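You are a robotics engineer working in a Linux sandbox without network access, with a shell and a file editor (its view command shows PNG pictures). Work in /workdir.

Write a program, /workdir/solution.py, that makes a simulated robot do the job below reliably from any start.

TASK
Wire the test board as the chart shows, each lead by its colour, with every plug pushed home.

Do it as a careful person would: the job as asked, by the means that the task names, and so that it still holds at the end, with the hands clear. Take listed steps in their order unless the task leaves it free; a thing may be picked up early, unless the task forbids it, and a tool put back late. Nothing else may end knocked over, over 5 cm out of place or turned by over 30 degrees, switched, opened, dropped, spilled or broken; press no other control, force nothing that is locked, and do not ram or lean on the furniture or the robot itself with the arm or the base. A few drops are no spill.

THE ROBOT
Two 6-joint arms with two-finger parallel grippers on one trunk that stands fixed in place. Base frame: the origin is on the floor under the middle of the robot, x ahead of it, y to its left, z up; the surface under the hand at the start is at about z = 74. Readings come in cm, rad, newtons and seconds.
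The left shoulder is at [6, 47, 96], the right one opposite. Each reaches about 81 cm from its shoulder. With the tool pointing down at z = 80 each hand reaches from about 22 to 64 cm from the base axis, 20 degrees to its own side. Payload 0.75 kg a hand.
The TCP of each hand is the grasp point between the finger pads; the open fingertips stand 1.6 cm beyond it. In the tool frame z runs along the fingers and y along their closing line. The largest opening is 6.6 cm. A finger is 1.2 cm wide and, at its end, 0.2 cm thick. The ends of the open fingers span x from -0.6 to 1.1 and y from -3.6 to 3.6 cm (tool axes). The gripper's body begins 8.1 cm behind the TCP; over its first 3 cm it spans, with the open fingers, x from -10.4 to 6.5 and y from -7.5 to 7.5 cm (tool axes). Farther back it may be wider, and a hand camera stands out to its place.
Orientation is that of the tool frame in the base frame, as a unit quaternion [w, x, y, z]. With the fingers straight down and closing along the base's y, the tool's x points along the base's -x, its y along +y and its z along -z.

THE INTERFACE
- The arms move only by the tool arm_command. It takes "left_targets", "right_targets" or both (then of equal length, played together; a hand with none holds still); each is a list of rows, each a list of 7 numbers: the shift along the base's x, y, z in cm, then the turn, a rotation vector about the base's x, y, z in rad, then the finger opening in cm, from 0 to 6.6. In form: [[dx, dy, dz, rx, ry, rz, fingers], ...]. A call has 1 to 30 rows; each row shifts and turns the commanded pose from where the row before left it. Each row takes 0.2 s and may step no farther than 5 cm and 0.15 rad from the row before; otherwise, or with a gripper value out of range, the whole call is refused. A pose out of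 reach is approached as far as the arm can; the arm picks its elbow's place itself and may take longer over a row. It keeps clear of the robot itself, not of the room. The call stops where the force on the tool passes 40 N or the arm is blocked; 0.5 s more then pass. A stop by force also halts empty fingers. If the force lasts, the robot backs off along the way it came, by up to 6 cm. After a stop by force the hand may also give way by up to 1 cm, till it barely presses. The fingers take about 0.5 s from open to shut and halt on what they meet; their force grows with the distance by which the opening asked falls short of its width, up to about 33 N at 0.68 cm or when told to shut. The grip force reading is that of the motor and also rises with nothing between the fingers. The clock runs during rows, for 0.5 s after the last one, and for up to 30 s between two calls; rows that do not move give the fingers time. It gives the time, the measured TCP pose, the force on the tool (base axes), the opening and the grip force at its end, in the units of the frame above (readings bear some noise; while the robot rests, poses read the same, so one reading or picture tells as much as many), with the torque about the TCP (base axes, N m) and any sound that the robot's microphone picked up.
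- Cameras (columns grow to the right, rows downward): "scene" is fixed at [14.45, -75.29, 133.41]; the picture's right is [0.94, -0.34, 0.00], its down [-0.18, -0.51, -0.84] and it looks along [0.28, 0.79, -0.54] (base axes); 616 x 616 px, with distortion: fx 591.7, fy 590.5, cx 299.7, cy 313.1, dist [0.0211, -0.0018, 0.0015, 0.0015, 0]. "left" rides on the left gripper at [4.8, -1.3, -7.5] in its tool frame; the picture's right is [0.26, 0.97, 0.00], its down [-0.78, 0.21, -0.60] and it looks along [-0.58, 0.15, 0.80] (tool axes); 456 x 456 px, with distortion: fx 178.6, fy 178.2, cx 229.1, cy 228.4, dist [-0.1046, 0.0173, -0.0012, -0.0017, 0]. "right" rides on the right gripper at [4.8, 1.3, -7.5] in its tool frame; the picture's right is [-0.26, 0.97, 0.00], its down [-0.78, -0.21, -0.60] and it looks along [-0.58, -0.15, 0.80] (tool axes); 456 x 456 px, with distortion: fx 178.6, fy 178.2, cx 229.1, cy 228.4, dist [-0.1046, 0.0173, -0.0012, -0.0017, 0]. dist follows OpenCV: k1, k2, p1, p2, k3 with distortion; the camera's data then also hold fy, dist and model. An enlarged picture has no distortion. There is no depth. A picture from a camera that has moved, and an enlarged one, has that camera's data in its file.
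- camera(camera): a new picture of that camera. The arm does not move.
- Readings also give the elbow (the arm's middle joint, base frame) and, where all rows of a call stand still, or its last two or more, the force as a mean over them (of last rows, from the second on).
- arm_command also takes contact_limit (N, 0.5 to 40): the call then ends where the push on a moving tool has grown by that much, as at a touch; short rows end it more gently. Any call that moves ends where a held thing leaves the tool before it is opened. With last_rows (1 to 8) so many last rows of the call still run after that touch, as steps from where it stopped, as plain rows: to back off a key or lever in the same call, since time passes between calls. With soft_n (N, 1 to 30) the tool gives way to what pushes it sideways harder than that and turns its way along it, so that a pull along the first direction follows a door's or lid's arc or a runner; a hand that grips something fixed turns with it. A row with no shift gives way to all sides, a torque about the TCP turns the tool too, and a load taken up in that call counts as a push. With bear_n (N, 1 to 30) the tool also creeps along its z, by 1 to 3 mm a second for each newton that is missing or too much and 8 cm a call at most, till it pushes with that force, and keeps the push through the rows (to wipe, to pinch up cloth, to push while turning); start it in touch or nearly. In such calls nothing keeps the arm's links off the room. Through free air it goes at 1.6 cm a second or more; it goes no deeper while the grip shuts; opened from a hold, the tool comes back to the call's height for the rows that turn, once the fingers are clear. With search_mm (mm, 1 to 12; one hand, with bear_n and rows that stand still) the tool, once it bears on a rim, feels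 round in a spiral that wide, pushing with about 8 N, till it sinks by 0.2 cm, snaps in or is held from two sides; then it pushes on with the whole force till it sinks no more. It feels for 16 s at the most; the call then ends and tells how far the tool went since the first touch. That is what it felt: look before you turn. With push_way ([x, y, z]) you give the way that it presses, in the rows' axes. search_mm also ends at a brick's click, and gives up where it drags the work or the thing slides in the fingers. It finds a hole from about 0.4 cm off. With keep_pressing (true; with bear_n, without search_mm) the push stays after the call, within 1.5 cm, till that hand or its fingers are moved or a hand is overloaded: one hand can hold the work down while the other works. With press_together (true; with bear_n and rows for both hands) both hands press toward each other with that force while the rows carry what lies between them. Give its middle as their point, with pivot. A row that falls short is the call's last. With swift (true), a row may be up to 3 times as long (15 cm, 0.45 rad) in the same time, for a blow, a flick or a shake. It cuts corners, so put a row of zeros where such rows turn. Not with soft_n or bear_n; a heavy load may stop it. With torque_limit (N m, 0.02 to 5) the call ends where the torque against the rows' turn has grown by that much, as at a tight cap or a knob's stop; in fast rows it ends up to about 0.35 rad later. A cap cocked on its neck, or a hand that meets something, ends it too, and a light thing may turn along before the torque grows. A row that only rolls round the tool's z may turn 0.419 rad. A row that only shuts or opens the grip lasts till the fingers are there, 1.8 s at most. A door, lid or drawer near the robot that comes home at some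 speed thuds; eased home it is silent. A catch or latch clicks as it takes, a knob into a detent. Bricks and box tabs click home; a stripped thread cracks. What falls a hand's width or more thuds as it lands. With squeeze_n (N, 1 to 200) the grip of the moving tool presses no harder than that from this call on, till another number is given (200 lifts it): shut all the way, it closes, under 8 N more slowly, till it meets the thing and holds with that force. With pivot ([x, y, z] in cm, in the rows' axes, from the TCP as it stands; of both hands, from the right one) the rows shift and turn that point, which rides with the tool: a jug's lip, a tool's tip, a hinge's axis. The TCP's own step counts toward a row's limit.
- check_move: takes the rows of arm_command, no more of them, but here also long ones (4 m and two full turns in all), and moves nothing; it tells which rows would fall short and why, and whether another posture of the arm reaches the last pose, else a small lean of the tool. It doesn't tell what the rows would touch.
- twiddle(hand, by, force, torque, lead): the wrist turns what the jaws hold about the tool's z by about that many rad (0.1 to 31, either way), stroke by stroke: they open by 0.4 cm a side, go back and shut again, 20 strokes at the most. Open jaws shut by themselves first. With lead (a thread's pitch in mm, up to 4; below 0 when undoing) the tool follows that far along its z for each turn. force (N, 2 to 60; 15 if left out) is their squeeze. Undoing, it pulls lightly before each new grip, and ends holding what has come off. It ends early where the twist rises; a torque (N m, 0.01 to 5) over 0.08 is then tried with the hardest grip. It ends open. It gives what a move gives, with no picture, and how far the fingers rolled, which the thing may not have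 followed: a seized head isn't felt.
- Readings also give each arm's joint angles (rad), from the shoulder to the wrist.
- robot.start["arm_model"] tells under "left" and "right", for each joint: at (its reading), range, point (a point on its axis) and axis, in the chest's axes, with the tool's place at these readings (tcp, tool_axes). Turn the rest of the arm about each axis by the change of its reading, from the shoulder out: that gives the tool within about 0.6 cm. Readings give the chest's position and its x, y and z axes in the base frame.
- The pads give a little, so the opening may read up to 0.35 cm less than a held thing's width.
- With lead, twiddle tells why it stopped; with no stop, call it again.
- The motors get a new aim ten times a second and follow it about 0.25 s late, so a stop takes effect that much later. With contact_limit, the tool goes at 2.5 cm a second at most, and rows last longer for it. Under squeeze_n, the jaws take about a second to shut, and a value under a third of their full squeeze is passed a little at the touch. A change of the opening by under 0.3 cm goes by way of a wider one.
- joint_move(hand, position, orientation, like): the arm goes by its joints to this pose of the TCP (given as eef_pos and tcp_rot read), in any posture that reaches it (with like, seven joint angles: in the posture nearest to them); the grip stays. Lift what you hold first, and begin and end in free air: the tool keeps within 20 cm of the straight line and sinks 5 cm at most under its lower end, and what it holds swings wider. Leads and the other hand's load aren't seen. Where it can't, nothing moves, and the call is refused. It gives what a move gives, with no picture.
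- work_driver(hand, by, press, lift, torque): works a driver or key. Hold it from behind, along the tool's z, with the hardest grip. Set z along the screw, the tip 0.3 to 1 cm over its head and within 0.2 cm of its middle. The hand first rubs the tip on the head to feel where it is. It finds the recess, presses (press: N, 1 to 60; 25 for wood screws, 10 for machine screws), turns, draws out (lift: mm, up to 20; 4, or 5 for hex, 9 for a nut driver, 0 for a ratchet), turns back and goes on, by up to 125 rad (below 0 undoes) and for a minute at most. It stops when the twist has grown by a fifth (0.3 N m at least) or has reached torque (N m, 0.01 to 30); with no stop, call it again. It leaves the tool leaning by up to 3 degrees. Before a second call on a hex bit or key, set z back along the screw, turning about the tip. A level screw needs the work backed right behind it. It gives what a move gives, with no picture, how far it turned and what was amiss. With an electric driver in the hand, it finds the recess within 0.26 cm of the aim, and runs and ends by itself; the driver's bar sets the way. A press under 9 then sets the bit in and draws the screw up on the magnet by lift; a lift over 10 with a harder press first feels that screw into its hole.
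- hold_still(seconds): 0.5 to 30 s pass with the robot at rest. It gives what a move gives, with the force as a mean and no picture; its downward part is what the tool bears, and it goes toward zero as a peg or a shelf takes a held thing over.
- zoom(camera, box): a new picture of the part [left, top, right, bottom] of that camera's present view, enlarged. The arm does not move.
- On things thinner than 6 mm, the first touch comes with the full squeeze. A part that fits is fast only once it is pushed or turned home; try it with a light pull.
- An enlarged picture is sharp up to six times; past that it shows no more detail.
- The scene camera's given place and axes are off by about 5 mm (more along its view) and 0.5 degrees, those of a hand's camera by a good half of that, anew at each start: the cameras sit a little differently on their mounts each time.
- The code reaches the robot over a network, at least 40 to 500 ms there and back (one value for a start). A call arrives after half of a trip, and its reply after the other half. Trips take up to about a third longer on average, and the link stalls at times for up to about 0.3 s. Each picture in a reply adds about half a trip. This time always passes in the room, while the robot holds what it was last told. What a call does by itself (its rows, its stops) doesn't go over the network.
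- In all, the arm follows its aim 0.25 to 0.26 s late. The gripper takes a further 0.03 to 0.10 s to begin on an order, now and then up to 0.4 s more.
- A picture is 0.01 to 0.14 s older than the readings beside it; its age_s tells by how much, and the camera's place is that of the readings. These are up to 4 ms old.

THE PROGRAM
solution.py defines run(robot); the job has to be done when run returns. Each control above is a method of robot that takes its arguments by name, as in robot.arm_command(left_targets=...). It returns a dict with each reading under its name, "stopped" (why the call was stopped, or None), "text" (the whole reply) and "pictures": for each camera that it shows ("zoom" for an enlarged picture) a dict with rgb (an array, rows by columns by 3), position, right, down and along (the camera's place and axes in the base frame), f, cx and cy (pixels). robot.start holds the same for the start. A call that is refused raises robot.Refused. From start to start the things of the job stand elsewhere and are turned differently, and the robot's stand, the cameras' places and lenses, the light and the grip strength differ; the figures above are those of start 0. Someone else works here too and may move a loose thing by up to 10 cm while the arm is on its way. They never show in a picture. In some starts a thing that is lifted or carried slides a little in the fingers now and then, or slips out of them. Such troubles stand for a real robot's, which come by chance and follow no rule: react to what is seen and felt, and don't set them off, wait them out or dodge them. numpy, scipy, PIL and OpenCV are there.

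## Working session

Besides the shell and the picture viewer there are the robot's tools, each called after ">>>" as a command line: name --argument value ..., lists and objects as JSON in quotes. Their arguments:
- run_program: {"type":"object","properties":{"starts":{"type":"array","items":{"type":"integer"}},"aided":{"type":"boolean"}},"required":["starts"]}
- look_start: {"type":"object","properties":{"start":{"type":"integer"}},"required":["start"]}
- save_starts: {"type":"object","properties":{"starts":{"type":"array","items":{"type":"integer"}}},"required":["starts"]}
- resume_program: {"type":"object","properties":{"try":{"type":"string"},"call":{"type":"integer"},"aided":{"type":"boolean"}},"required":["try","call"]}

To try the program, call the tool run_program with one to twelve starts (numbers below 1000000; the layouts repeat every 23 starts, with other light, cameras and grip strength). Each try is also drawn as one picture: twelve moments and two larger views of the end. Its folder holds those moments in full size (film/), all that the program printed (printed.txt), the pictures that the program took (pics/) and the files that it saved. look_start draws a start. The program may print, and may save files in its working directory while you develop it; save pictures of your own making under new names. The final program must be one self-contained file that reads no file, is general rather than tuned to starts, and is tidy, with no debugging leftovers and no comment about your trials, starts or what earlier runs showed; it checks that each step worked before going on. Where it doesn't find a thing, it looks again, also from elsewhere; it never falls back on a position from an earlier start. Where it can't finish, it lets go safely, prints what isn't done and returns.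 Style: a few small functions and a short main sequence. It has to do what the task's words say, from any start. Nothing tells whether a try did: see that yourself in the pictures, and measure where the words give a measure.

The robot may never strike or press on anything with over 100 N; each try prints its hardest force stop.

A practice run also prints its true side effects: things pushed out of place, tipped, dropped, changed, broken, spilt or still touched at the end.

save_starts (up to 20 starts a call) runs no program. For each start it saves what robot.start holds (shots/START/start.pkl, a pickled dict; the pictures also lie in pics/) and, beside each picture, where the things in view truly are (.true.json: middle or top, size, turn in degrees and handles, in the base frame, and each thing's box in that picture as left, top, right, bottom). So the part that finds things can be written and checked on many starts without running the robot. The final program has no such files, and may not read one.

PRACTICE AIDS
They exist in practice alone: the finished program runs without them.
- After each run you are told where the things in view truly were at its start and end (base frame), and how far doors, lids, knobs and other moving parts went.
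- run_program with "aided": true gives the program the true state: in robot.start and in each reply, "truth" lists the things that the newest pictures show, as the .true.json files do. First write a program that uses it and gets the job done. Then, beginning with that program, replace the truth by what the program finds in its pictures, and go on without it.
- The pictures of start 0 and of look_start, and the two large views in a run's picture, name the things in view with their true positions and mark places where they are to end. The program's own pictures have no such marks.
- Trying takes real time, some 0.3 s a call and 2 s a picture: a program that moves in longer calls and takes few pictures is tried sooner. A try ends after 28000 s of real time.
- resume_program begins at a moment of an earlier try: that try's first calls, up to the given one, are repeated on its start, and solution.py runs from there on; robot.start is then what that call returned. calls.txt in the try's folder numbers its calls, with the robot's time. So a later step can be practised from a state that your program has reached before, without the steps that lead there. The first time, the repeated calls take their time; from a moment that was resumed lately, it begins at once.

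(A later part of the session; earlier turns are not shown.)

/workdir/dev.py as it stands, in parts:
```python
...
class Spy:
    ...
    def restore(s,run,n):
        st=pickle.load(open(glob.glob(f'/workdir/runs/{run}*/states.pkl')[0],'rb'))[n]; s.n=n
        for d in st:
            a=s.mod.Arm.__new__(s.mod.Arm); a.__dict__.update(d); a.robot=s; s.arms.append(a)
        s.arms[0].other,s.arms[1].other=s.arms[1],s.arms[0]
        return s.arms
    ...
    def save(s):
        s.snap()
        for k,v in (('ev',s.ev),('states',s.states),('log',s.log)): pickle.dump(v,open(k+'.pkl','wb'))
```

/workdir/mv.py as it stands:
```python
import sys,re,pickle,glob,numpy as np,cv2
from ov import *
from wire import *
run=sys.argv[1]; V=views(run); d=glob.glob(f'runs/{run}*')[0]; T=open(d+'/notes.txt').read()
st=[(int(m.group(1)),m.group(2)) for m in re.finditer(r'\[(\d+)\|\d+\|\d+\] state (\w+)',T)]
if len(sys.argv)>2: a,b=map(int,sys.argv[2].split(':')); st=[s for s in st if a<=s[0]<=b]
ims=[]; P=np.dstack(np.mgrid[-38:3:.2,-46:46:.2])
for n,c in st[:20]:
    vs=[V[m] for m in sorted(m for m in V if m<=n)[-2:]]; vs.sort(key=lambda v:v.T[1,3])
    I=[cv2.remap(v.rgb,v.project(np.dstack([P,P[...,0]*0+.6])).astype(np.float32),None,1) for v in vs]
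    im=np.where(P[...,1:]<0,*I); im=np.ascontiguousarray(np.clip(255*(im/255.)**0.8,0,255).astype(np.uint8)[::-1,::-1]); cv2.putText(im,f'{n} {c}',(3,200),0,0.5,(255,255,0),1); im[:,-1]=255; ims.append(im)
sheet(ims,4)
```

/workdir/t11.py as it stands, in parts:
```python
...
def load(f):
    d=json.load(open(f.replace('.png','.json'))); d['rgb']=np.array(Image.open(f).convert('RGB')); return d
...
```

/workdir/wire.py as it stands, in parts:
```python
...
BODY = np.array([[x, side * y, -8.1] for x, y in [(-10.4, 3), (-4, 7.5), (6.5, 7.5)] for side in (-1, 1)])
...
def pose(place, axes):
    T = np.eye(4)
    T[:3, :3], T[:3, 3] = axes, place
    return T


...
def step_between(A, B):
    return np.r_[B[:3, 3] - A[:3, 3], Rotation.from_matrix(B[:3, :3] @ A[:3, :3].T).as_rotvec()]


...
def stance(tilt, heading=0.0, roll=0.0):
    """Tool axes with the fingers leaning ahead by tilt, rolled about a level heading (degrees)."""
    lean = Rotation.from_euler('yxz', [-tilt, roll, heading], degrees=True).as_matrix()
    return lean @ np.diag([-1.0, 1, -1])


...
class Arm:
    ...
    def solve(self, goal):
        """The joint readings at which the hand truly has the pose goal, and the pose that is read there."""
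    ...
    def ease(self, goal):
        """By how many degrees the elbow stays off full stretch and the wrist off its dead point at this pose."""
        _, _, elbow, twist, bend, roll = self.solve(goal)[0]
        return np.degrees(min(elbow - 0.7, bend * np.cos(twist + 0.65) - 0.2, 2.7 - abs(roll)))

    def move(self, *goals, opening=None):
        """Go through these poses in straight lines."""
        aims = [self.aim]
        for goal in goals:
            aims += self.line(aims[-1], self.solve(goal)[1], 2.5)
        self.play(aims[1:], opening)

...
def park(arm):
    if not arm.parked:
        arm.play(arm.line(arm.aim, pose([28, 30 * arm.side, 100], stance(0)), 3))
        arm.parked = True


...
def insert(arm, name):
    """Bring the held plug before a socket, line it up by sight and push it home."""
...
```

```bash
cd /workdir; cp wire.py wire_v3.py; python rp.py 021; cat > oor.py <<'E'
import pickle,glob,sys
from wire import *
np.set_printoptions(precision=1,suppress=True,linewidth=200)
for d in sorted(glob.glob(f'/workdir/runs/{sys.argv[1]}*')):
    for n,name,kw,r in pickle.load(open(d+'/log.pkl','rb')):
        if 'out of reach' in r['text']:
            h='left' if 'left_targets' in kw else 'right'
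            R=Rotation.from_quat(np.roll(r[h+'_tcp_rot'],-1)).as_matrix(); C=BODY@R.T+r[h+'_eef_pos']
            print(d[-11:],n,h,len(kw[h+'_targets']),[l[57:130] for l in r['text'].split('\n') if 'out of reach' in l],r[h+'_eef_pos'],np.degrees(r[h+'_joint angles']),C[C[:,0].argmin()])
E
python oor.py 021
```

```text
021_start14 calls 566 t 1010 wall 1534 
  39 white 0 True ['purple'] [[-5,-13,-20,1.68],[-8,-21,-20,1.66]] LAYOUT right white [-25.7 -10.7 1.3] 0 [-5. -27.] [-27.5 -27. ] t9 e6 p0.28 
  60 orange 0 True [] [[-5,6,15,1.7],[-7,14,15,1.63]] LAYOUT right green [-31. -2.3 -0.5] 24 [-6. -7.] [-27.5 -4. ] t8 e5 p0.31 
  82 orange 0 True [] [[-5,6,15,1.72],[-7,14,15,1.6]] LAYOUT right orange [-25.7 5.8 -1.4] 0 [-5. -15.] [-27.5 -17. ] t7 e5 p0.3 
  105 green 1 True ['orange'] [[-7,-11,-30,1.75],[-21,-21,-80,1.4]] LAYOUT left green [-25. -0.6 0.2] 0 [-5. 11.] [-27.5 11. ] t8 e5 p0.33 
  127 orange 1 False [] [[-7,-13,-30,1.68],[-8,-19,-25,1.67]] VALVE L.9 L.91 g1.34 h.8/29 r0 h.81/29 h.76/29 h.77/29 OK(1.01 15.6) 
  165 orange 0 False [] [[-6,-13,-10,1.63]] 4 L.84 L.91 g1.33 h.8/30 r0 h.73/29 h.71/29 h.7/29 OK(0.95 11.4) 
  203 green 2 False [] [[-6,7,5,1.72],[-8,16,-5,1.67]] GUARD L.95 L.94 g1.35 h.82/29 r0 h.8/29 h.82/29 h.83/29 OK(1.03 15.6) 
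  241 green 0 False [] [[-6,7,5,1.73]] 1 L.96 L.97 g1.38 h.85/30 r0 h.78/30 h.67/30 h.73/29 OK(1.05 12.2) 
  278 purple 0 False ['white'] [[-10,26,-25,1.76],[-7,34,-25,1.75]] unhandy[((0.0625),False),((0.0),True)] LAYOUT left purple [-27.3 38.8 0.9] -8 [-5. 27.] [-27.5 27. ] TROUBLE@284 the left arm stopped: out of reach 
  292 purple 0 False ['white'] [[-10,26,-25,1.75],[-7,34,-25,1.75]] unhandy[((0.125),False),((0.0),True)] LAYOUT left purple [-27.8 37.3 1.4] -8 [-5. 27.] [-27.5 27. ] TROUBLE@298 the left arm stopped: out of reach 
  306 purple 0 False ['white'] [[-10,26,-25,1.75],[-7,34,-25,1.74]] unhandy[((0.0),False),((0.0),True)] LAYOUT left purple [-26.2 39.8 0.6] -24 [-5. 27.] [-27.5 27. ] TROUBLE@310 the left arm stopped: out of reach 
  318 purple 0 False ['white'] [[-7,34,-25,1.76],[-10,26,-25,1.74]] unhandy[((0.0625),False),((0.0),True)] LAYOUT left purple [-27.6 35.8 -1.3] -8 [-5. 27.] [-27.5 27. ] TROUBLE@325 the left arm stopped: out of reach 
  333 purple 0 False ['white'] [[-10,26,-25,1.76],[-7,34,-25,1.75]] unhandy[((0.1875),False),((0.0),True)] LAYOUT left purple [-24.8 40.6 0.3] 8 [-5. 27.] [-27.5 27. ] t10 e2 p0.31 
  355 purple 1 True [] [[-14,40,40,1.75],[-8,33,35,1.74]] LAYOUT left purple [-26.8 23.7 -0.7] -8 [-5. 27.] [-27.5 27. ] t6 e4 p0.33 
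  376 purple 2 False [] [[-8,32,-5,1.74],[-7,23,5,1.72]] EYE L.94 L.94 g1.42 h.91/23 r0 h.85/22 h.75/22 h.68/22 OK(1.04 14.0) 
  415 purple 0 False [] [[-6,22,5,1.69]] 2 L.96 L.97 g1.35 h.85/29 r-10 h.7/29 h.64/29 h.72/29 OK(1.02 10.1) 
  452 white 1 False ['purple'] [[-8,-32,0,1.64],[-7,-29,-15,1.58]] LAYOUT right white [-27.5 -26.3 1.1] 0 [-5. -27.] [-27.5 -27. ] t12 e3 p0.29 
  472 white 2 False [] [[-9,-28,20,1.64],[-7,-26,-15,1.61]] LAMP L.89 L.91 g1.41 h.7/23 r0 h.81/23 h.7/23 h.7/23 OK(0.74 6.5) 
  509 white 0 False [] [[-7,-25,-20,1.66]] 3 L.91 L.93 g1.35 h.69/29 r0 h.55/29 h.55/29 h.54/28 OK(0.83 8.5) 
  S.8/-0.15 S.8/0.14 S.78/-0.24 S.74/0.08 S.84/-0.12 S.66/-0.04 S.7/-0.17 S.74/-0.06
021_start17 calls 504 t 922 wall 1415 
  39 orange 0 True ['purple'] [[-11,8,-30,1.71],[-5,14,-25,1.66]] LAYOUT left purple [-23.7 12.8 -0.3] 0 [-5. 31.] [-27.5 31. ] t6 e4 p0.24 
  60 orange 0 True [] [[-12,5,-35,1.73],[-10,11,15,1.69]] LAYOUT right orange [-30.6 10.3 -1.4] 16 [-5. -15.] [-27.5 -17. ] t11 e8 p0.0 TROUBLE@68 the fingers did not close on the orange cable alone 
  76 orange 0 True [] [[-12,5,-35,1.71],[-10,11,15,1.7]] LAYOUT right orange [-29.7 8.7 -0.9] 8 [-5. -15.] [-27.5 -17. ] t11 e8 p0.32 
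  97 green 0 True [] [[-5,-2,0,1.72],[-5,-11,0,1.43]] LAYOUT left green [-25.6 -7. -1.4] 16 [-5. 11.] [-27.5 11. ] t6 e4 p0.31 
  117 orange 1 True [] [[-7,-20,-20,1.64],[-10,-22,5,1.63]] LAYOUT right orange [-28.2 -15.6 1.1] 0 [-5. -11.] [-27.5 -11. ] t9 e8 p0.29 
  138 orange 2 False [] [[-7,-7,0,1.71],[-9,-16,5,1.66]] VALVE L.94 L.93 g1.3 h.66/30 r0 h.58/30 o.47 h.63/30 o.49 h.64/30 o.36 OK(0.84 6.9) 
  178 orange 0 False [] [[-6,-7,15,1.7]] 4 L.8 L.91 g1.34 h.7/29 r0 h.59/29 o.38 h.6/29 h.6/29 o.42 OK(1.08 13.4) 
  216 green 1 False [] [[-8,18,5,1.71],[-8,13,20,1.7]] GUARD L.95 L.95 g1.33 h.81/30 r0 h.8/30 h.8/30 h.81/30 OK(0.96 16.4) 
  254 green 0 False [] [[-6,12,10,1.69]] 1 L.95 L.96 g1.32 h.83/29 r0 h.76/30 h.72/30 h.76/29 OK(1.06 10.6) 
  291 purple 1 False [] [[-9,30,-30,1.73],[-8,26,0,1.72]] unhandy[((0.0),False),((0.0),True)] LAYOUT left purple [-28.3 31.6 1.4] 0 [-5. 27.] [-27.5 27. ] t7 e8 p0.23 
  314 purple 2 False [] [[-7,25,10,1.75],[-8,33,5,1.73]] EYE L.96 L.96 g1.37 h.82/29 r10 h.82/28 h.8/28 h.82/29 OK(0.86 10.7) 
  352 purple 0 False [] [[-7,24,15,1.7]] 2 L.97 L.97 g1.33 h.8/29 r-10 h.57/29 h.62/29 h.68/29 OK(0.97 3.0) 
  389 white 0 False [] [[-12,-25,30,1.58],[-8,-32,30,1.58]] unhandy[((0.0),False),((0.0),True)] LAYOUT right white [-28. -39.2 -0.9] 0 [-5. -27.] [-27.5 -27. ] t15 e-5 p0.28 
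  410 white 1 False [] [[-8,-28,15,1.68],[-6,-25,-5,1.63]] LAMP L.82 L.86 g1.35 h.66/23 r0 h.61/23 o.48 h.58/23 h.64/23 OK(0.71 8.7) 
  447 white 0 False [] [[-6,-24,-15,1.62]] 3 L.76 L.91 g1.33 h.58/29 r0 h.48/28 o.46 h.52/28 h.52/28 OK(0.94 16.8) 
  S.87/-0.11 S.78/0.08 S.84/-0.08 S.74/0.08 S.84/-0.17 S.81/-0.15 S.73/-0.07 S.76/-0.1
021_start4 calls 531 t 1187 wall 1776 
  39 white 0 True ['purple'] [[-9,-25,10,1.68],[-10,-17,10,1.66]] LAYOUT right white [-30.2 -24.5 -1.3] 0 [-5. -27.] [-27.5 -27. ] TROUBLE@46 the right arm stopped: out of reach 
  54 white 0 True ['purple'] [[-9,-26,10,1.69],[-10,-17,10,1.69]] LAYOUT right white [-29.6 -25.8 -1.0] 0 [-5. -27.] [-27.5 -27. ] TROUBLE@61 the right arm stopped: out of reach 
  69 white 0 True ['purple'] [[-9,-25,10,1.65],[-10,-17,10,1.64]] LAYOUT right white [-30.1 -23. 1.1] 0 [-5. -27.] [-27.5 -27. ] TROUBLE@76 the right arm stopped: out of reach 
  84 white 0 True ['purple'] [[-9,-26,10,1.67],[-10,-17,10,1.65]] LAYOUT right white [-28.5 -27. -0.5] 0 [-5. -27.] [-27.5 -27. ] t12 e4 p0.27 
  105 orange 0 True ['green'] [[-12,5,5,1.74],[-12,12,0,1.68]] LAYOUT right orange [-30.8 4.8 -0.6] 24 [-5. -11.] [-27.5 -11. ] t4 e5 p0.28 
  126 green 0 True [] [[-6,-2,0,1.73],[-5,7,0,1.73]] LAYOUT left green [-26.2 3.8 -1.4] 0 [-5. 11.] [-27.5 11. ] t7 e4 p0.31 
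  147 orange 1 True [] [[-15,-2,30,1.72],[-16,-23,-35,1.7]] LAYOUT right orange [-32. -9. 0.] -8 [-5. -11.] [-27.5 -11. ] t9 e7 p0.29 
  169 orange 2 False [] [[-14,-3,30,1.73],[-9,-9,5,1.71]] VALVE L.91 L.89 g1.31 h.74/29 r0 h.76/29 h.78/29 h.72/29 OK(0.89 8.9) 
  208 orange 0 False [] [[-14,-4,55,1.7]] 4 L.86 L.84 g1.4 h.84/23 r0 h.74/23 h.65/23 h.72/23 OK(0.97 9.8) 
  245 green 1 False [] [[-14,17,75,1.75],[-7,14,-5,1.67]] GUARD L.87 L.95 g1.33 h.83/29 r0 h.8/29 h.81/29 h.76/29 OK(1.03 13.9) 
  282 green 0 False [] [[-13,17,85,1.69]] 1 L.84 L.81 g1.31 h.61/28 r0 h.68/30 h.63/30 h.7/30 OK(1.04 15.8) 
  319 purple 0 False ['white'] [[-12,21,-20,1.77],[-8,27,-25,1.74]] LAYOUT left purple [-28.5 32.8 0.9] 0 [-5. 27.] [-27.5 27. ] t9 e6 p0.28 
  340 purple 1 False [] [[-8,29,-10,1.75],[-6,24,5,1.7]] EYE L.95 L.96 g1.36 h.86/23 r0 h.83/23 h.82/23 h.8/23 OK(0.94 10.3) 
  379 purple 0 False [] [[-6,24,10,1.66]] 2 L.94 L.96 g1.35 h.78/29 r-10 h.62/30 h.59/30 h.66/29 OK(0.95 14.1) 
  416 white 1 False ['purple'] [[-10,-33,0,1.71],[-6,-28,-15,1.49]] LAYOUT right white [-27.2 -24.5 1.0] 0 [-5. -27.] [-27.5 -27. ] t7 e3 p0.25 
  436 white 2 False [] [[-8,-28,25,1.65],[-6,-25,-10,1.57]] LAMP L.9 L.9 g1.42 h.69/23 r0 h.74/23 h.73/23 h.65/23 OK(0.82 5.9) 
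  474 white 0 False [] [[-6,-25,-15,1.67]] 3 L.93 L.95 g1.35 h.72/29 r0 h.55/29 h.54/28 h.62/28 OK(0.85 9.9) 
  S.64/-0.32 S.76/0.07 S.81/-0.17 S.81/0.1 S.84/-0.04 S.79/-0.16 S.86/-0.13 S.75/-0.15
021_start14 284 left 3 [" row 1 (row 1: the arm would meet the robot's body; short by 0.3 cm and 0"] [25.46, 34.4, 77.16] [ 39.1   8.9   0.  148.8 -21.3  20.3 -68.4] [15.9 27.5 83.7]
021_start14 298 left 3 [" row 2 (row 2: the arm would meet the robot's body; short by 0.3 cm and 0"] [25.11, 32.88, 77.04] [ 41.4  11.1   0.  144.8 -14.   25.3 -43.4] [16.7 29.3 84.4]
021_start14 310 left 7 [" row 7 (row 7: the arm would meet the robot's body; short by 0.4 cm and 0"] [25.5, 34.91, 78.79] [ 50.5   6.2   0.  152.1 -53.3  27.4 -42.8] [13.4 29.9 82.3]
021_start14 325 left 2 [" row 2 (row 2: the arm would meet the robot's body; short by 0.4 cm and 0"] [25.58, 31.28, 76.02] [ 42.2  15.4   0.  140.6  -9.8  26.7 -23.5] [16.5 34.9 84.3]
/021_start4 46 right 2 [": row 1 (row 1: the arm would meet the robot's body; short by 0.4 cm and "] [23.65, -28.19, 76.34] [ 46.8  15.    0.  139.7   0.1  26.8 -59.8] [ 15.5 -26.3  84.6]
/021_start4 61 right 2 [": row 1 (row 1: the arm would meet the robot's body; short by 0.3 cm and "] [24.14, -29.3, 76.26] [ 44.2  14.8   0.  140.6   0.1  26.2 -77.7] [ 15.8 -29.7  84.5]
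/021_start4 76 right 2 [": row 2 (row 2: the arm would meet the robot's body; short by 0.4 cm and "] [23.71, -26.74, 76.31] [ 48.9  16.4   0.  137.1   0.   28.5 -20. ] [ 14.5 -29.9  84.7]
```

```bash
cd /workdir; python mv.py 021_start14 0:130; cp pics/m.png pics/a.png; python mv.py 021_start4 84:330; cp pics/m.png pics/b.png; python mv.py 021_start14 333:520; python -c "
from PIL import Image; import numpy as np
Image.fromarray(np.vstack([np.array(Image.open(f'pics/{k}.png')) for k in 'abm'])).save('pics/m.png')"; grep -rh "check_move" runs/*/calls.txt | head -3; grep -rn "check_move" --include=notes.txt runs | head -3; ls runs/0*/printed.txt | xargs grep -l -i "fall short\|would reach\|all rows" | head
```

```text
(no output)
```

View /workdir/pics/m.png

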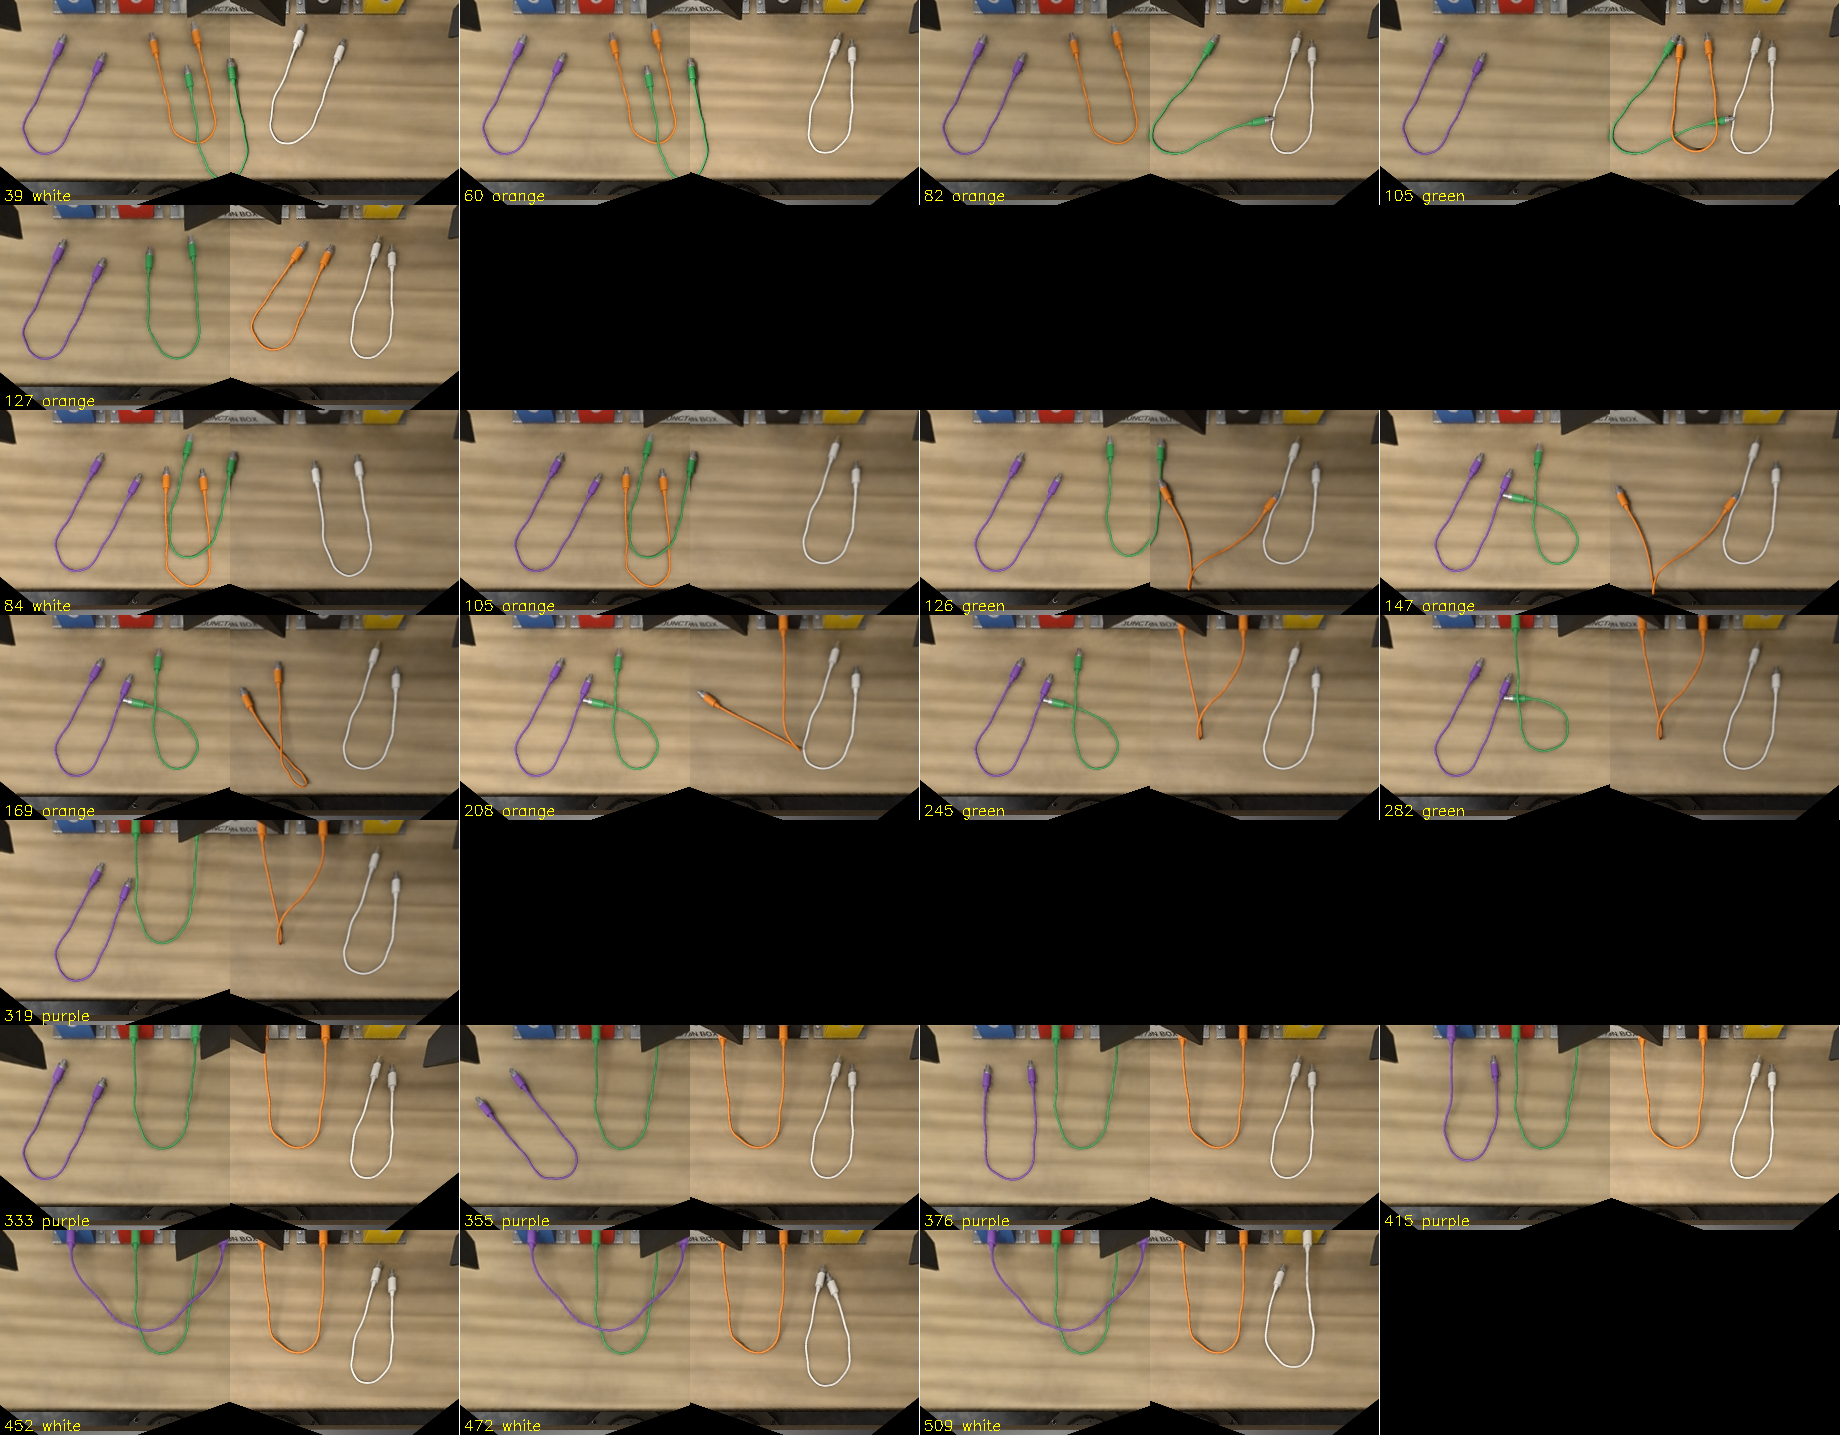

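```bash
cd /workdir; grep -h hanging runs/021_*/notes.txt | cut -c1-120; cat > solution.py <<'E'
import sys; sys.path.insert(0,'/workdir')
import dev, wire as W
from wire import *
def run(robot):
    r0=robot; robot=dev.Spy(robot,W)
    L,R=robot.restore('021_start17',34)
    park(R); L.move(pose([-22,15,22],stance(0,-60)))
    def ok(x,y,h,roll,show=False):
        ax=stance(0,h,roll); aims=[L.aim]+[L.solve(pose(np.array([x,y,z])-1.6*ax[:,2],ax))[1] for z in (12,-0.6)]
        r=r0.check_move(left_targets=[[*map(float,step_between(a,b)),2.4] for a,b in zip(aims,aims[1:])])
        if show: print(r)
        return 'short' not in r['text'] or 'no row' in r['text'].lower(), L.ease(pose(np.array([x,y,0])-1.6*ax[:,2],ax))
    ok(-20,15,-90,0,True); ok(-33,30,-90,0,True)
    print(L.errors[6:9],stance(0,-90,8)[:,2])
    for h,roll in ((-90,0),(-90,-8),(-60,0),(-120,0),(-60,-8),(-120,-8)):
        row=[]
        for y in (-3,5,12,19,25,31,37,42):
            lo,hi=-37,-21
            for _ in range(4):
                m=(lo+hi)/2
                if ok(m,y,h,roll)[0]: hi=m
                else: lo=m
            row.append((y,hi,round(ok(hi,y,h,roll)[1])))
        print(h,roll,row)
E
```

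```text
[52|85|134] hanging 0.28 T [(-3.4, -26.0, 5.8, -1, 5), (-5.6, -31.4, 7.8, -1, 7)]
[74|141|214] hanging 0.28 T [(-5.2, -28.7, 0.9, -19, 90), (-6.7, -32.0, 0.9, 1, 90)]
[97|195|294] hanging 0.31 T [(-4.9, -28.8, 0.9, -15, 90), (-6.7, -32.0, 0.9, 1, 90)]
[119|251|376] hanging 0.29 T [(-4.9, -28.8, 0.9, -15, 90), (-6.7, -32.0, 0.9, 1, 90)]
[347|655|955] hanging 0.31 T [(-4.9, -28.8, 0.9, -15, 90), (-6.7, -32.0, 0.9, 1, 90)]
[368|700|1021] hanging 0.33 T [(-4.9, -28.8, 0.9, -15, 90), (-6.7, -32.0, 0.9, 1, 90)]
[464|852|1274] hanging 0.25 T [(-4.8, -23.0, 6.2, 0, 4), (-4.3, -30.4, 7.1, 0, 2)]
[52|88|139] hanging 0.24 T [(-11.7, -24.8, 0.8, 30, 90), (-7.4, -32.3, 0.8, 30, 90)]
[89|185|266] hanging 0.31 T [(-11.7, -24.8, 0.8, 30, 90), (-7.4, -32.3, 0.8, 30, 90)]
[109|236|343] hanging 0.28 T [(-11.7, -24.9, 0.8, 29, 90), (-7.4, -32.3, 0.8, 30, 90)]
[130|288|417] hanging 0.31 T [(-11.7, -24.8, 0.8, 30, 90), (-7.4, -32.3, 0.8, 30, 90)]
[306|589|884] hanging 0.23 T [(-11.7, -24.8, 0.8, 30, 90), (-7.4, -32.3, 0.8, 30, 90)]
[402|752|1143] hanging 0.3 T [(-3.3, -24.6, 6.4, -1, 4), (-3.9, -31.0, 7.6, -1, 2)]
[97|236|293] hanging 0.26 T [(-4.5, -26.3, 3.1, 0, 4), (-5.8, -32.1, 9.1, -2, 5)]
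[118|297|383] hanging 0.28 T [(-5.3, -28.6, 0.8, -18, 90), (-10.4, -32.9, 0.8, -1, 90)]
[139|357|477] hanging 0.31 T [(-5.3, -28.6, 0.8, -17, 90), (-10.4, -32.9, 0.8, -1, 90)]
[161|419|576] hanging 0.24 T [(-5.4, -28.6, 0.8, -17, 90), (-10.4, -32.9, 0.8, -1, 90)]
[332|787|1151] hanging 0.28 T [(-5.4, -28.6, 0.8, -17, 90), (-10.4, -32.9, 0.8, -1, 90)]
[428|982|1461] hanging 0.27 T [(-6.2, -23.9, 4.8, 1, 6), (-5.3, -31.5, 6.8, 0, 2)]
```

>>> resume_program --try "021_start17" --call 34 --aided true

```text
start 17: the program ran to its end; ended at 94 s after 244 calls; force stops 0; side effects: none; picture: runs/022_start17/film.png
truly, at the start (base frame, cm): green lead middle [36.5, -9.8, 74.3]; green plug middle [48.9, -5.2, 74.7], turned -89.0 degrees; green plug middle [49.0, -13.8, 74.7], turned -89.0 degrees; purple lead middle [34.0, 16.6, 74.5]; purple plug middle [37.6, 28.4, 74.7], turned -46.0 degrees; purple plug middle [48.5, 21.4, 74.7], turned -62.0 degrees; white lead middle [32.7, -37.5, 74.3]; white plug middle [41.3, -27.5, 74.7], turned -60.0 degrees; white plug middle [45.6, -35.0, 74.7], turned -60.0 degrees; orange lead middle [34.8, 14.6, 74.4]; orange plug middle [48.2, 11.6, 74.7], turned -116.0 degrees; orange plug middle [42.9, 4.9, 74.7], turned -121.0 degrees; wiring chart middle [74.3, -14.8, 90.3], turned -91.0 degrees
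truly, at the end (base frame, cm): green lead middle [36.5, -9.8, 74.3]; green plug middle [48.9, -5.2, 74.7], turned -89.0 degrees; green plug middle [49.0, -13.8, 74.7], turned -89.0 degrees; purple lead middle [34.0, 16.6, 74.5]; purple plug middle [37.6, 28.4, 74.7], turned -46.0 degrees; purple plug middle [48.5, 21.4, 74.7], turned -62.0 degrees; white lead middle [32.7, -37.5, 74.3]; white plug middle [41.3, -27.5, 74.7], turned -60.0 degrees; white plug middle [45.6, -35.0, 74.7], turned -60.0 degrees; orange lead middle [34.8, 14.6, 74.4]; orange plug middle [48.2, 11.6, 74.7], turned -116.0 degrees; orange plug middle [42.9, 4.9, 74.7], turned -121.0 degrees
74.2], [29.2, -12.3, 74.2]], 'top_z': 74.7}, {'name': 'green plug', 'centre': [48.9, -5.2, 74.7], 'size': [1.4, 1.4, 5.4], 'yaw': -89.0, 'tilt': 90, 'foot_top_z': [74.0, 75.4]}, {'name': 'green plug', 'centre': [49.0, -13.8, 74.7], 'size': [1.4, 1.4, 5.4], 'yaw': -89.0, 'tilt': 90, 'foot_top_z': [74.0, 75.4]}, {'name': 'purple lead', 'centre': [34.0, 16.6, 74.5], 'corners': [[46.3, 20.3, 74.7], [35.8, 26.6, 74.7], [26.6, 15.1, 74.7], [30.8, 9.7, 74.7]], 'top_z': 74.7}, {'name': 'purple plug', 'centre': [37.6, 28.4, 74.7], 'size': [1.4, 1.4, 5.4], 'yaw': -46.0, 'tilt': 90, 'foot_top_z': [74.0, 75.4]}, {'name': 'purple plug', 'centre': [48.5, 21.4, 74.7], 'size': [1.4, 1.4, 5.4], 'yaw': -62.0, 'tilt': 90, 'foot_top_z': [74.0, 75.4]}, {'name': 'white lead', 'centre': [32.7, -37.5, 74.3], 'corners': [[43.5, -36.2, 74.7], [39.2, -28.8, 74.7], [24.9, -39.0, 74.2], [27.6, -43.3, 74.2]], 'top_z': 74.7}, {'name': 'white plug', 'centre': [41.3, -27.5, 74.7], 'size': [1.4, 1.4, 5.4], 'yaw': -60.0, 'tilt': 90, 'foot_top_z': [74.0, 75.4]}, {'name': 'white plug', 'centre': [45.6, -35.0, 74.7], 'size': [1.4, 1.4, 5.4], 'yaw':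 -60.0, 'tilt': 90, 'foot_top_z': [74.0, 75.4]}, {'name': 'orange lead', 'centre': [34.8, 14.6, 74.4], 'corners': [[46.0, 12.7, 74.7], [29.7, 20.3, 74.2], [27.0, 15.7, 74.2], [40.7, 6.2, 74.7]], 'top_z': 74.7}, {'name': 'orange plug', 'centre': [48.2, 11.6, 74.7], 'size': [1.4, 1.4, 5.4], 'yaw': -116.0, 'tilt': 89, 'foot_top_z': [74.0, 75.5]}, {'name': 'orange plug', 'centre': [42.9, 4.9, 74.7], 'size': [1.4, 1.4, 5.4], 'yaw': -121.0, 'tilt': 90, 'foot_top_z': [74.0, 75.4]}], 'pictures': {}}
[52.99 -2.67 73.88] [ 0.14  0.   -0.99]
-90 0 [(-3, -29.0, 17), (5, -29.0, 27), (12, -29.0, 20), (19, -29.0, 14), (25, -28.0, 10), (31, -28.0, 6), (37, -28.0, 2), (42, -28.0, 0)]
-90 -8 [(-3, -30.0, 14), (5, -30.0, 24), (12, -30.0, 18), (19, -30.0, 13), (25, -30.0, 9), (31, -30.0, 7), (37, -30.0, 5), (42, -30.0, 5)]
-60 0 [(-3, -29.0, 17), (5, -29.0, 27), (12, -29.0, 20), (19, -29.0, 14), (25, -29.0, 9), (31, -29.0, 5), (37, -28.0, 2), (42, -28.0, 0)]
-120 0 [(-3, -29.0, 17), (5, -29.0, 27), (12, -29.0, 20), (19, -29.0, 14), (25, -28.0, 10), (31, -28.0, 6), (37, -28.0, 2), (42, -28.0, 0)]
-60 -8 [(-3, -30.0, 21), (5, -30.0, 19), (12, -30.0, 13), (19, -30.0, 8), (25, -30.0, 4), (31, -30.0, 2), (37, -30.0, 0), (42, -30.0, 0)]
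-120 -8 [(-3, -30.0, 7), (5, -30.0, 30), (12, -30.0, 23), (19, -30.0, 18), (25, -30.0, 14), (31, -30.0, 11), (37, -30.0, 9), (42, -30.0, 7)]
```

```bash
cd /workdir; head -c 900 runs/022_start17/printed.txt; echo; grep -o "'text': '[^']*'" runs/022_start17/printed.txt | cut -c1-400; python - <<'E'
import pickle,glob,sys
from wire import *
np.set_printoptions(precision=1,suppress=True,linewidth=200)
for d in sorted(glob.glob(f'/workdir/runs/02[01]*')):
    for n,name,kw,r in pickle.load(open(d+'/log.pkl','rb')):
        if 'out of reach' in r['text']:
            h='left' if 'left_targets' in kw else 'right'
            R=Rotation.from_quat(np.roll(r[h+'_tcp_rot'],-1)).as_matrix(); p=np.array(r[h+'_eef_pos'])
            print(n,h,p,R[:,2]*10,R[:,0]*10,[round(float((p-k*R[:,2])[0]),1) for k in (4,8,12,16)], r['text'].split('short by ')[1][:4])
print('ok pinches')
for d in sorted(glob.glob(f'/workdir/runs/021*')):
    for n,name,kw,r in pickle.load(open(d+'/log.pkl','rb')):
        if name=='arm_command':
            h='left' if 'left_targets' in kw else 'right'
            R=Rotation.from_quat(np.roll(r[h+'_tcp_rot'],-1)).as_matrix(); p=np.array(r[h+'_eef_pos'])
            if p[2]<77 and p[0]<27 and len(kw[h+'_targets'])==8: print(n,h,p,R[:,2]*10,R[:,0]*10,[round(float((p-k*R[:,2])[0]),1) for k in (4,8,12,16)])
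E
```

```text
{'stopped': None, 'text': 'every row is in reach', 'every row is in reach': '', 'truth': [{'name': 'green lead', 'centre': [36.5, -9.8, 74.3], 'corners': [[46.5, -13.9, 74.7], [46.4, -5.3, 74.7], [29.3, -7.0, 74.2], [29.2, -12.3, 74.2]], 'top_z': 74.7}, {'name': 'green plug', 'centre': [48.9, -5.2, 74.7], 'size': [1.4, 1.4, 5.4], 'yaw': -89.0, 'tilt': 90, 'foot_top_z': [74.0, 75.4]}, {'name': 'green plug', 'centre': [49.0, -13.8, 74.7], 'size': [1.4, 1.4, 5.4], 'yaw': -89.0, 'tilt': 90, 'foot_top_z': [74.0, 75.4]}, {'name': 'purple lead', 'centre': [34.0, 16.6, 74.5], 'corners': [[46.3, 20.3, 74.7], [35.8, 26.6, 74.7], [26.6, 15.1, 74.7], [30.8, 9.7, 74.7]], 'top_z': 74.7}, {'name': 'purple plug', 'centre': [37.6, 28.4, 74.7], 'size': [1.4, 1.4, 5.4], 'yaw': -46.0, 'tilt': 90, 'foot_top_z': [74.0, 75.4]}, {'name': 'purple plug', 'centre': [48.5, 21.4, 74.7], 'size': [1.4, 1.4, 5.4], 'yaw
'text': 'every row is in reach'
222 left [22.  -1.4 82.8] [ -0.5  -0.4 -10. ] [ 4.6  8.8 -0.6] [22.2, 22.4, 22.5, 22.7] 1.2 
228 left [21.2 -4.2 85. ] [ -0.5  -0.4 -10. ] [-2.8  9.6 -0.2] [21.4, 21.6, 21.8, 22.0] 1.6 
333 left [22.4  2.1 81.9] [ -0.6  -0.5 -10. ] [ 5.7  8.2 -0.7] [22.6, 22.8, 23.0, 23.2] 0.6 
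347 left [22.1  2.2 82.4] [ -0.5  -0.4 -10. ] [ 5.7  8.2 -0.7] [22.3, 22.5, 22.7, 22.9] 1.1 
361 left [22.1  1.9 82.8] [ -0.5  -0.4 -10. ] [ 4.7  8.8 -0.6] [22.2, 22.4, 22.6, 22.8] 1.9 
375 left [21.8  2.1 83.3] [ -0.5  -0.5 -10. ] [ 4.6  8.9 -0.7] [22.0, 22.3, 22.5, 22.7] 2.1 
389 left [22.1  2.1 82.7] [ -0.4  -0.5 -10. ] [ 4.7  8.8 -0.7] [22.3, 22.5, 22.7, 22.9] 1.3 
403 left [21.6  1.7 83.7] [ -0.5  -0.4 -10. ] [ 4.6  8.8 -0.6] [21.8, 22.0, 22.3, 22.5] 2.2 
417 left [21.9  1.9 83. ] [ -0.5  -0.5 -10. ] [ 4.6  8.8 -0.7] [22.1, 22.3, 22.5, 22.7] 1.9 
431 left [22.1  1.9 82.5] [ -0.5  -0.4 -10. ] [ 4.6  8.8 -0.6] [22.3, 22.5, 22.7, 22.9] 1.4 
284 left [25.5 34.4 77.2] [ 1.2  0.6 -9.9] [6.  7.9 1.2] [25.0, 24.5, 24.0, 23.5] 0.3 
298 left [25.1 32.9 77. ] [ 0.6  0.8 -9.9] [1.3 9.9 0.9] [24.9, 24.6, 24.4, 24.1] 0.3 
310 left [25.5 34.9 78.8] [ 3.3  1.8 -9.3] [7.3 5.8 3.7] [24.2, 22.9, 21.5, 20.2] 0.4 
325 left [25.6 31.3 76. ] [  0.2   0.8 -10. ] [-2.7  9.6  0.7] [25.5, 25.4, 25.3, 25.3] 0.4 
46 right [ 23.6 -28.2  76.3] [ -0.2  -0.2 -10. ] [ 2.8 -9.6  0.1] [23.7, 23.8, 23.9, 24.0] 0.4 
61 right [ 24.1 -29.3  76.3] [ -0.2  -0.2 -10. ] [ 5.3 -8.5  0. ] [24.2, 24.3, 24.4, 24.5] 0.3 
76 right [ 23.7 -26.7  76.3] [ -0.2  -0.2 -10. ] [-3.6 -9.3  0.3] [23.8, 23.9, 24.0, 24.1] 0.4 
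ok pinches
70 right [23.1 -6.3 76. ] [-3.8  1.6 -9.1] [ 7.9 -4.5 -4.1] [24.6, 26.2, 27.7, 29.2]
299 left [25.1 33.  77. ] [ 0.6  0.8 -9.9] [1.2 9.9 0.9] [24.8, 24.6, 24.3, 24.0]
326 left [25.5 31.4 75.9] [  0.2   0.8 -10. ] [-2.7  9.6  0.8] [25.5, 25.4, 25.3, 25.2]
349 left [25.4 22.9 77. ] [  0.5  -0.4 -10. ] [-0.1 10.  -0.4] [25.2, 25.0, 24.8, 24.6]
364 left [26.3 19.3 75.6] [ -0.5   0.5 -10. ] [-7.1  7.   0.7] [26.5, 26.7, 26.9, 27.1]
370 left [25.5 22.9 77. ] [  0.5  -0.4 -10. ] [-0.1 10.  -0.4] [25.3, 25.1, 24.8, 24.6]
460 right [ 26.1 -30.1  75.6] [ -0.4  -0.4 -10. ] [-3.7 -9.3  0.5] [26.3, 26.5, 26.6, 26.8]
85 right [24.6  4.3 76.5] [-1.6  0.7 -9.9] [ 6.1 -7.8 -1.5] [25.2, 25.9, 26.5, 27.1]
126 right [ 25.7 -20.3  76. ] [ -0.7  -0.4 -10. ] [-3.9 -9.2  0.6] [26.0, 26.3, 26.5, 26.8]
302 left [25.2 28.6 75.6] [ -0.   -0.4 -10. ] [ 0.7 10.  -0.4] [25.2, 25.2, 25.3, 25.3]
398 right [ 25.4 -42.3  75.7] [ -0.9   0.  -10. ] [ 5.9 -8.1 -0.5] [25.8, 26.1, 26.5, 26.8]
47 right [ 23.6 -28.2  76.3] [ -0.2  -0.2 -10. ] [ 2.8 -9.6  0.1] [23.7, 23.8, 23.8, 23.9]
62 right [ 24.2 -29.3  76.2] [ -0.2  -0.2 -10. ] [ 5.2 -8.5  0. ] [24.2, 24.3, 24.4, 24.5]
77 right [ 23.6 -26.8  76.2] [ -0.2  -0.3 -10. ] [-3.6 -9.3  0.3] [23.7, 23.8, 23.9, 24.0]
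93 right [ 25.  -30.6  75.7] [ -0.3  -0.2 -10. ] [ 8.8 -4.8 -0.2] [25.1, 25.2, 25.4, 25.5]
114 right [23.2  0.7 75.8] [-3.5  2.3 -9.1] [ 7.4 -5.3 -4.1] [24.5, 25.9, 27.3, 28.7]
120 right [ 26.  -15.3  76.6] [ -0.3  -0.4 -10. ] [  0.3 -10.    0.4] [26.1, 26.2, 26.3, 26.4]
157 right [ 23.  -12.5  75.7] [-1.6 -0.3 -9.9] [-9.9 -0.3  1.6] [23.6, 24.3, 24.9, 25.6]
163 right [ 26.5 -14.7  77. ] [ -0.2  -0.3 -10. ] [  0.2 -10.    0.3] [26.6, 26.6, 26.7, 26.8]
328 left [24.8 30.1 75.7] [ -0.    0.1 -10. ] [5.8 8.1 0.1] [24.8, 24.8, 24.8, 24.8]
424 right [ 26.5 -28.2  75.6] [ -0.3  -0.2 -10. ] [-4.8 -8.8  0.3] [26.6, 26.7, 26.8, 27.0]
430 right [ 26.6 -30.8  76.9] [ -0.3  -0.2 -10. ] [  0.4 -10.    0.2] [26.7, 26.8, 26.9, 27.0]
```

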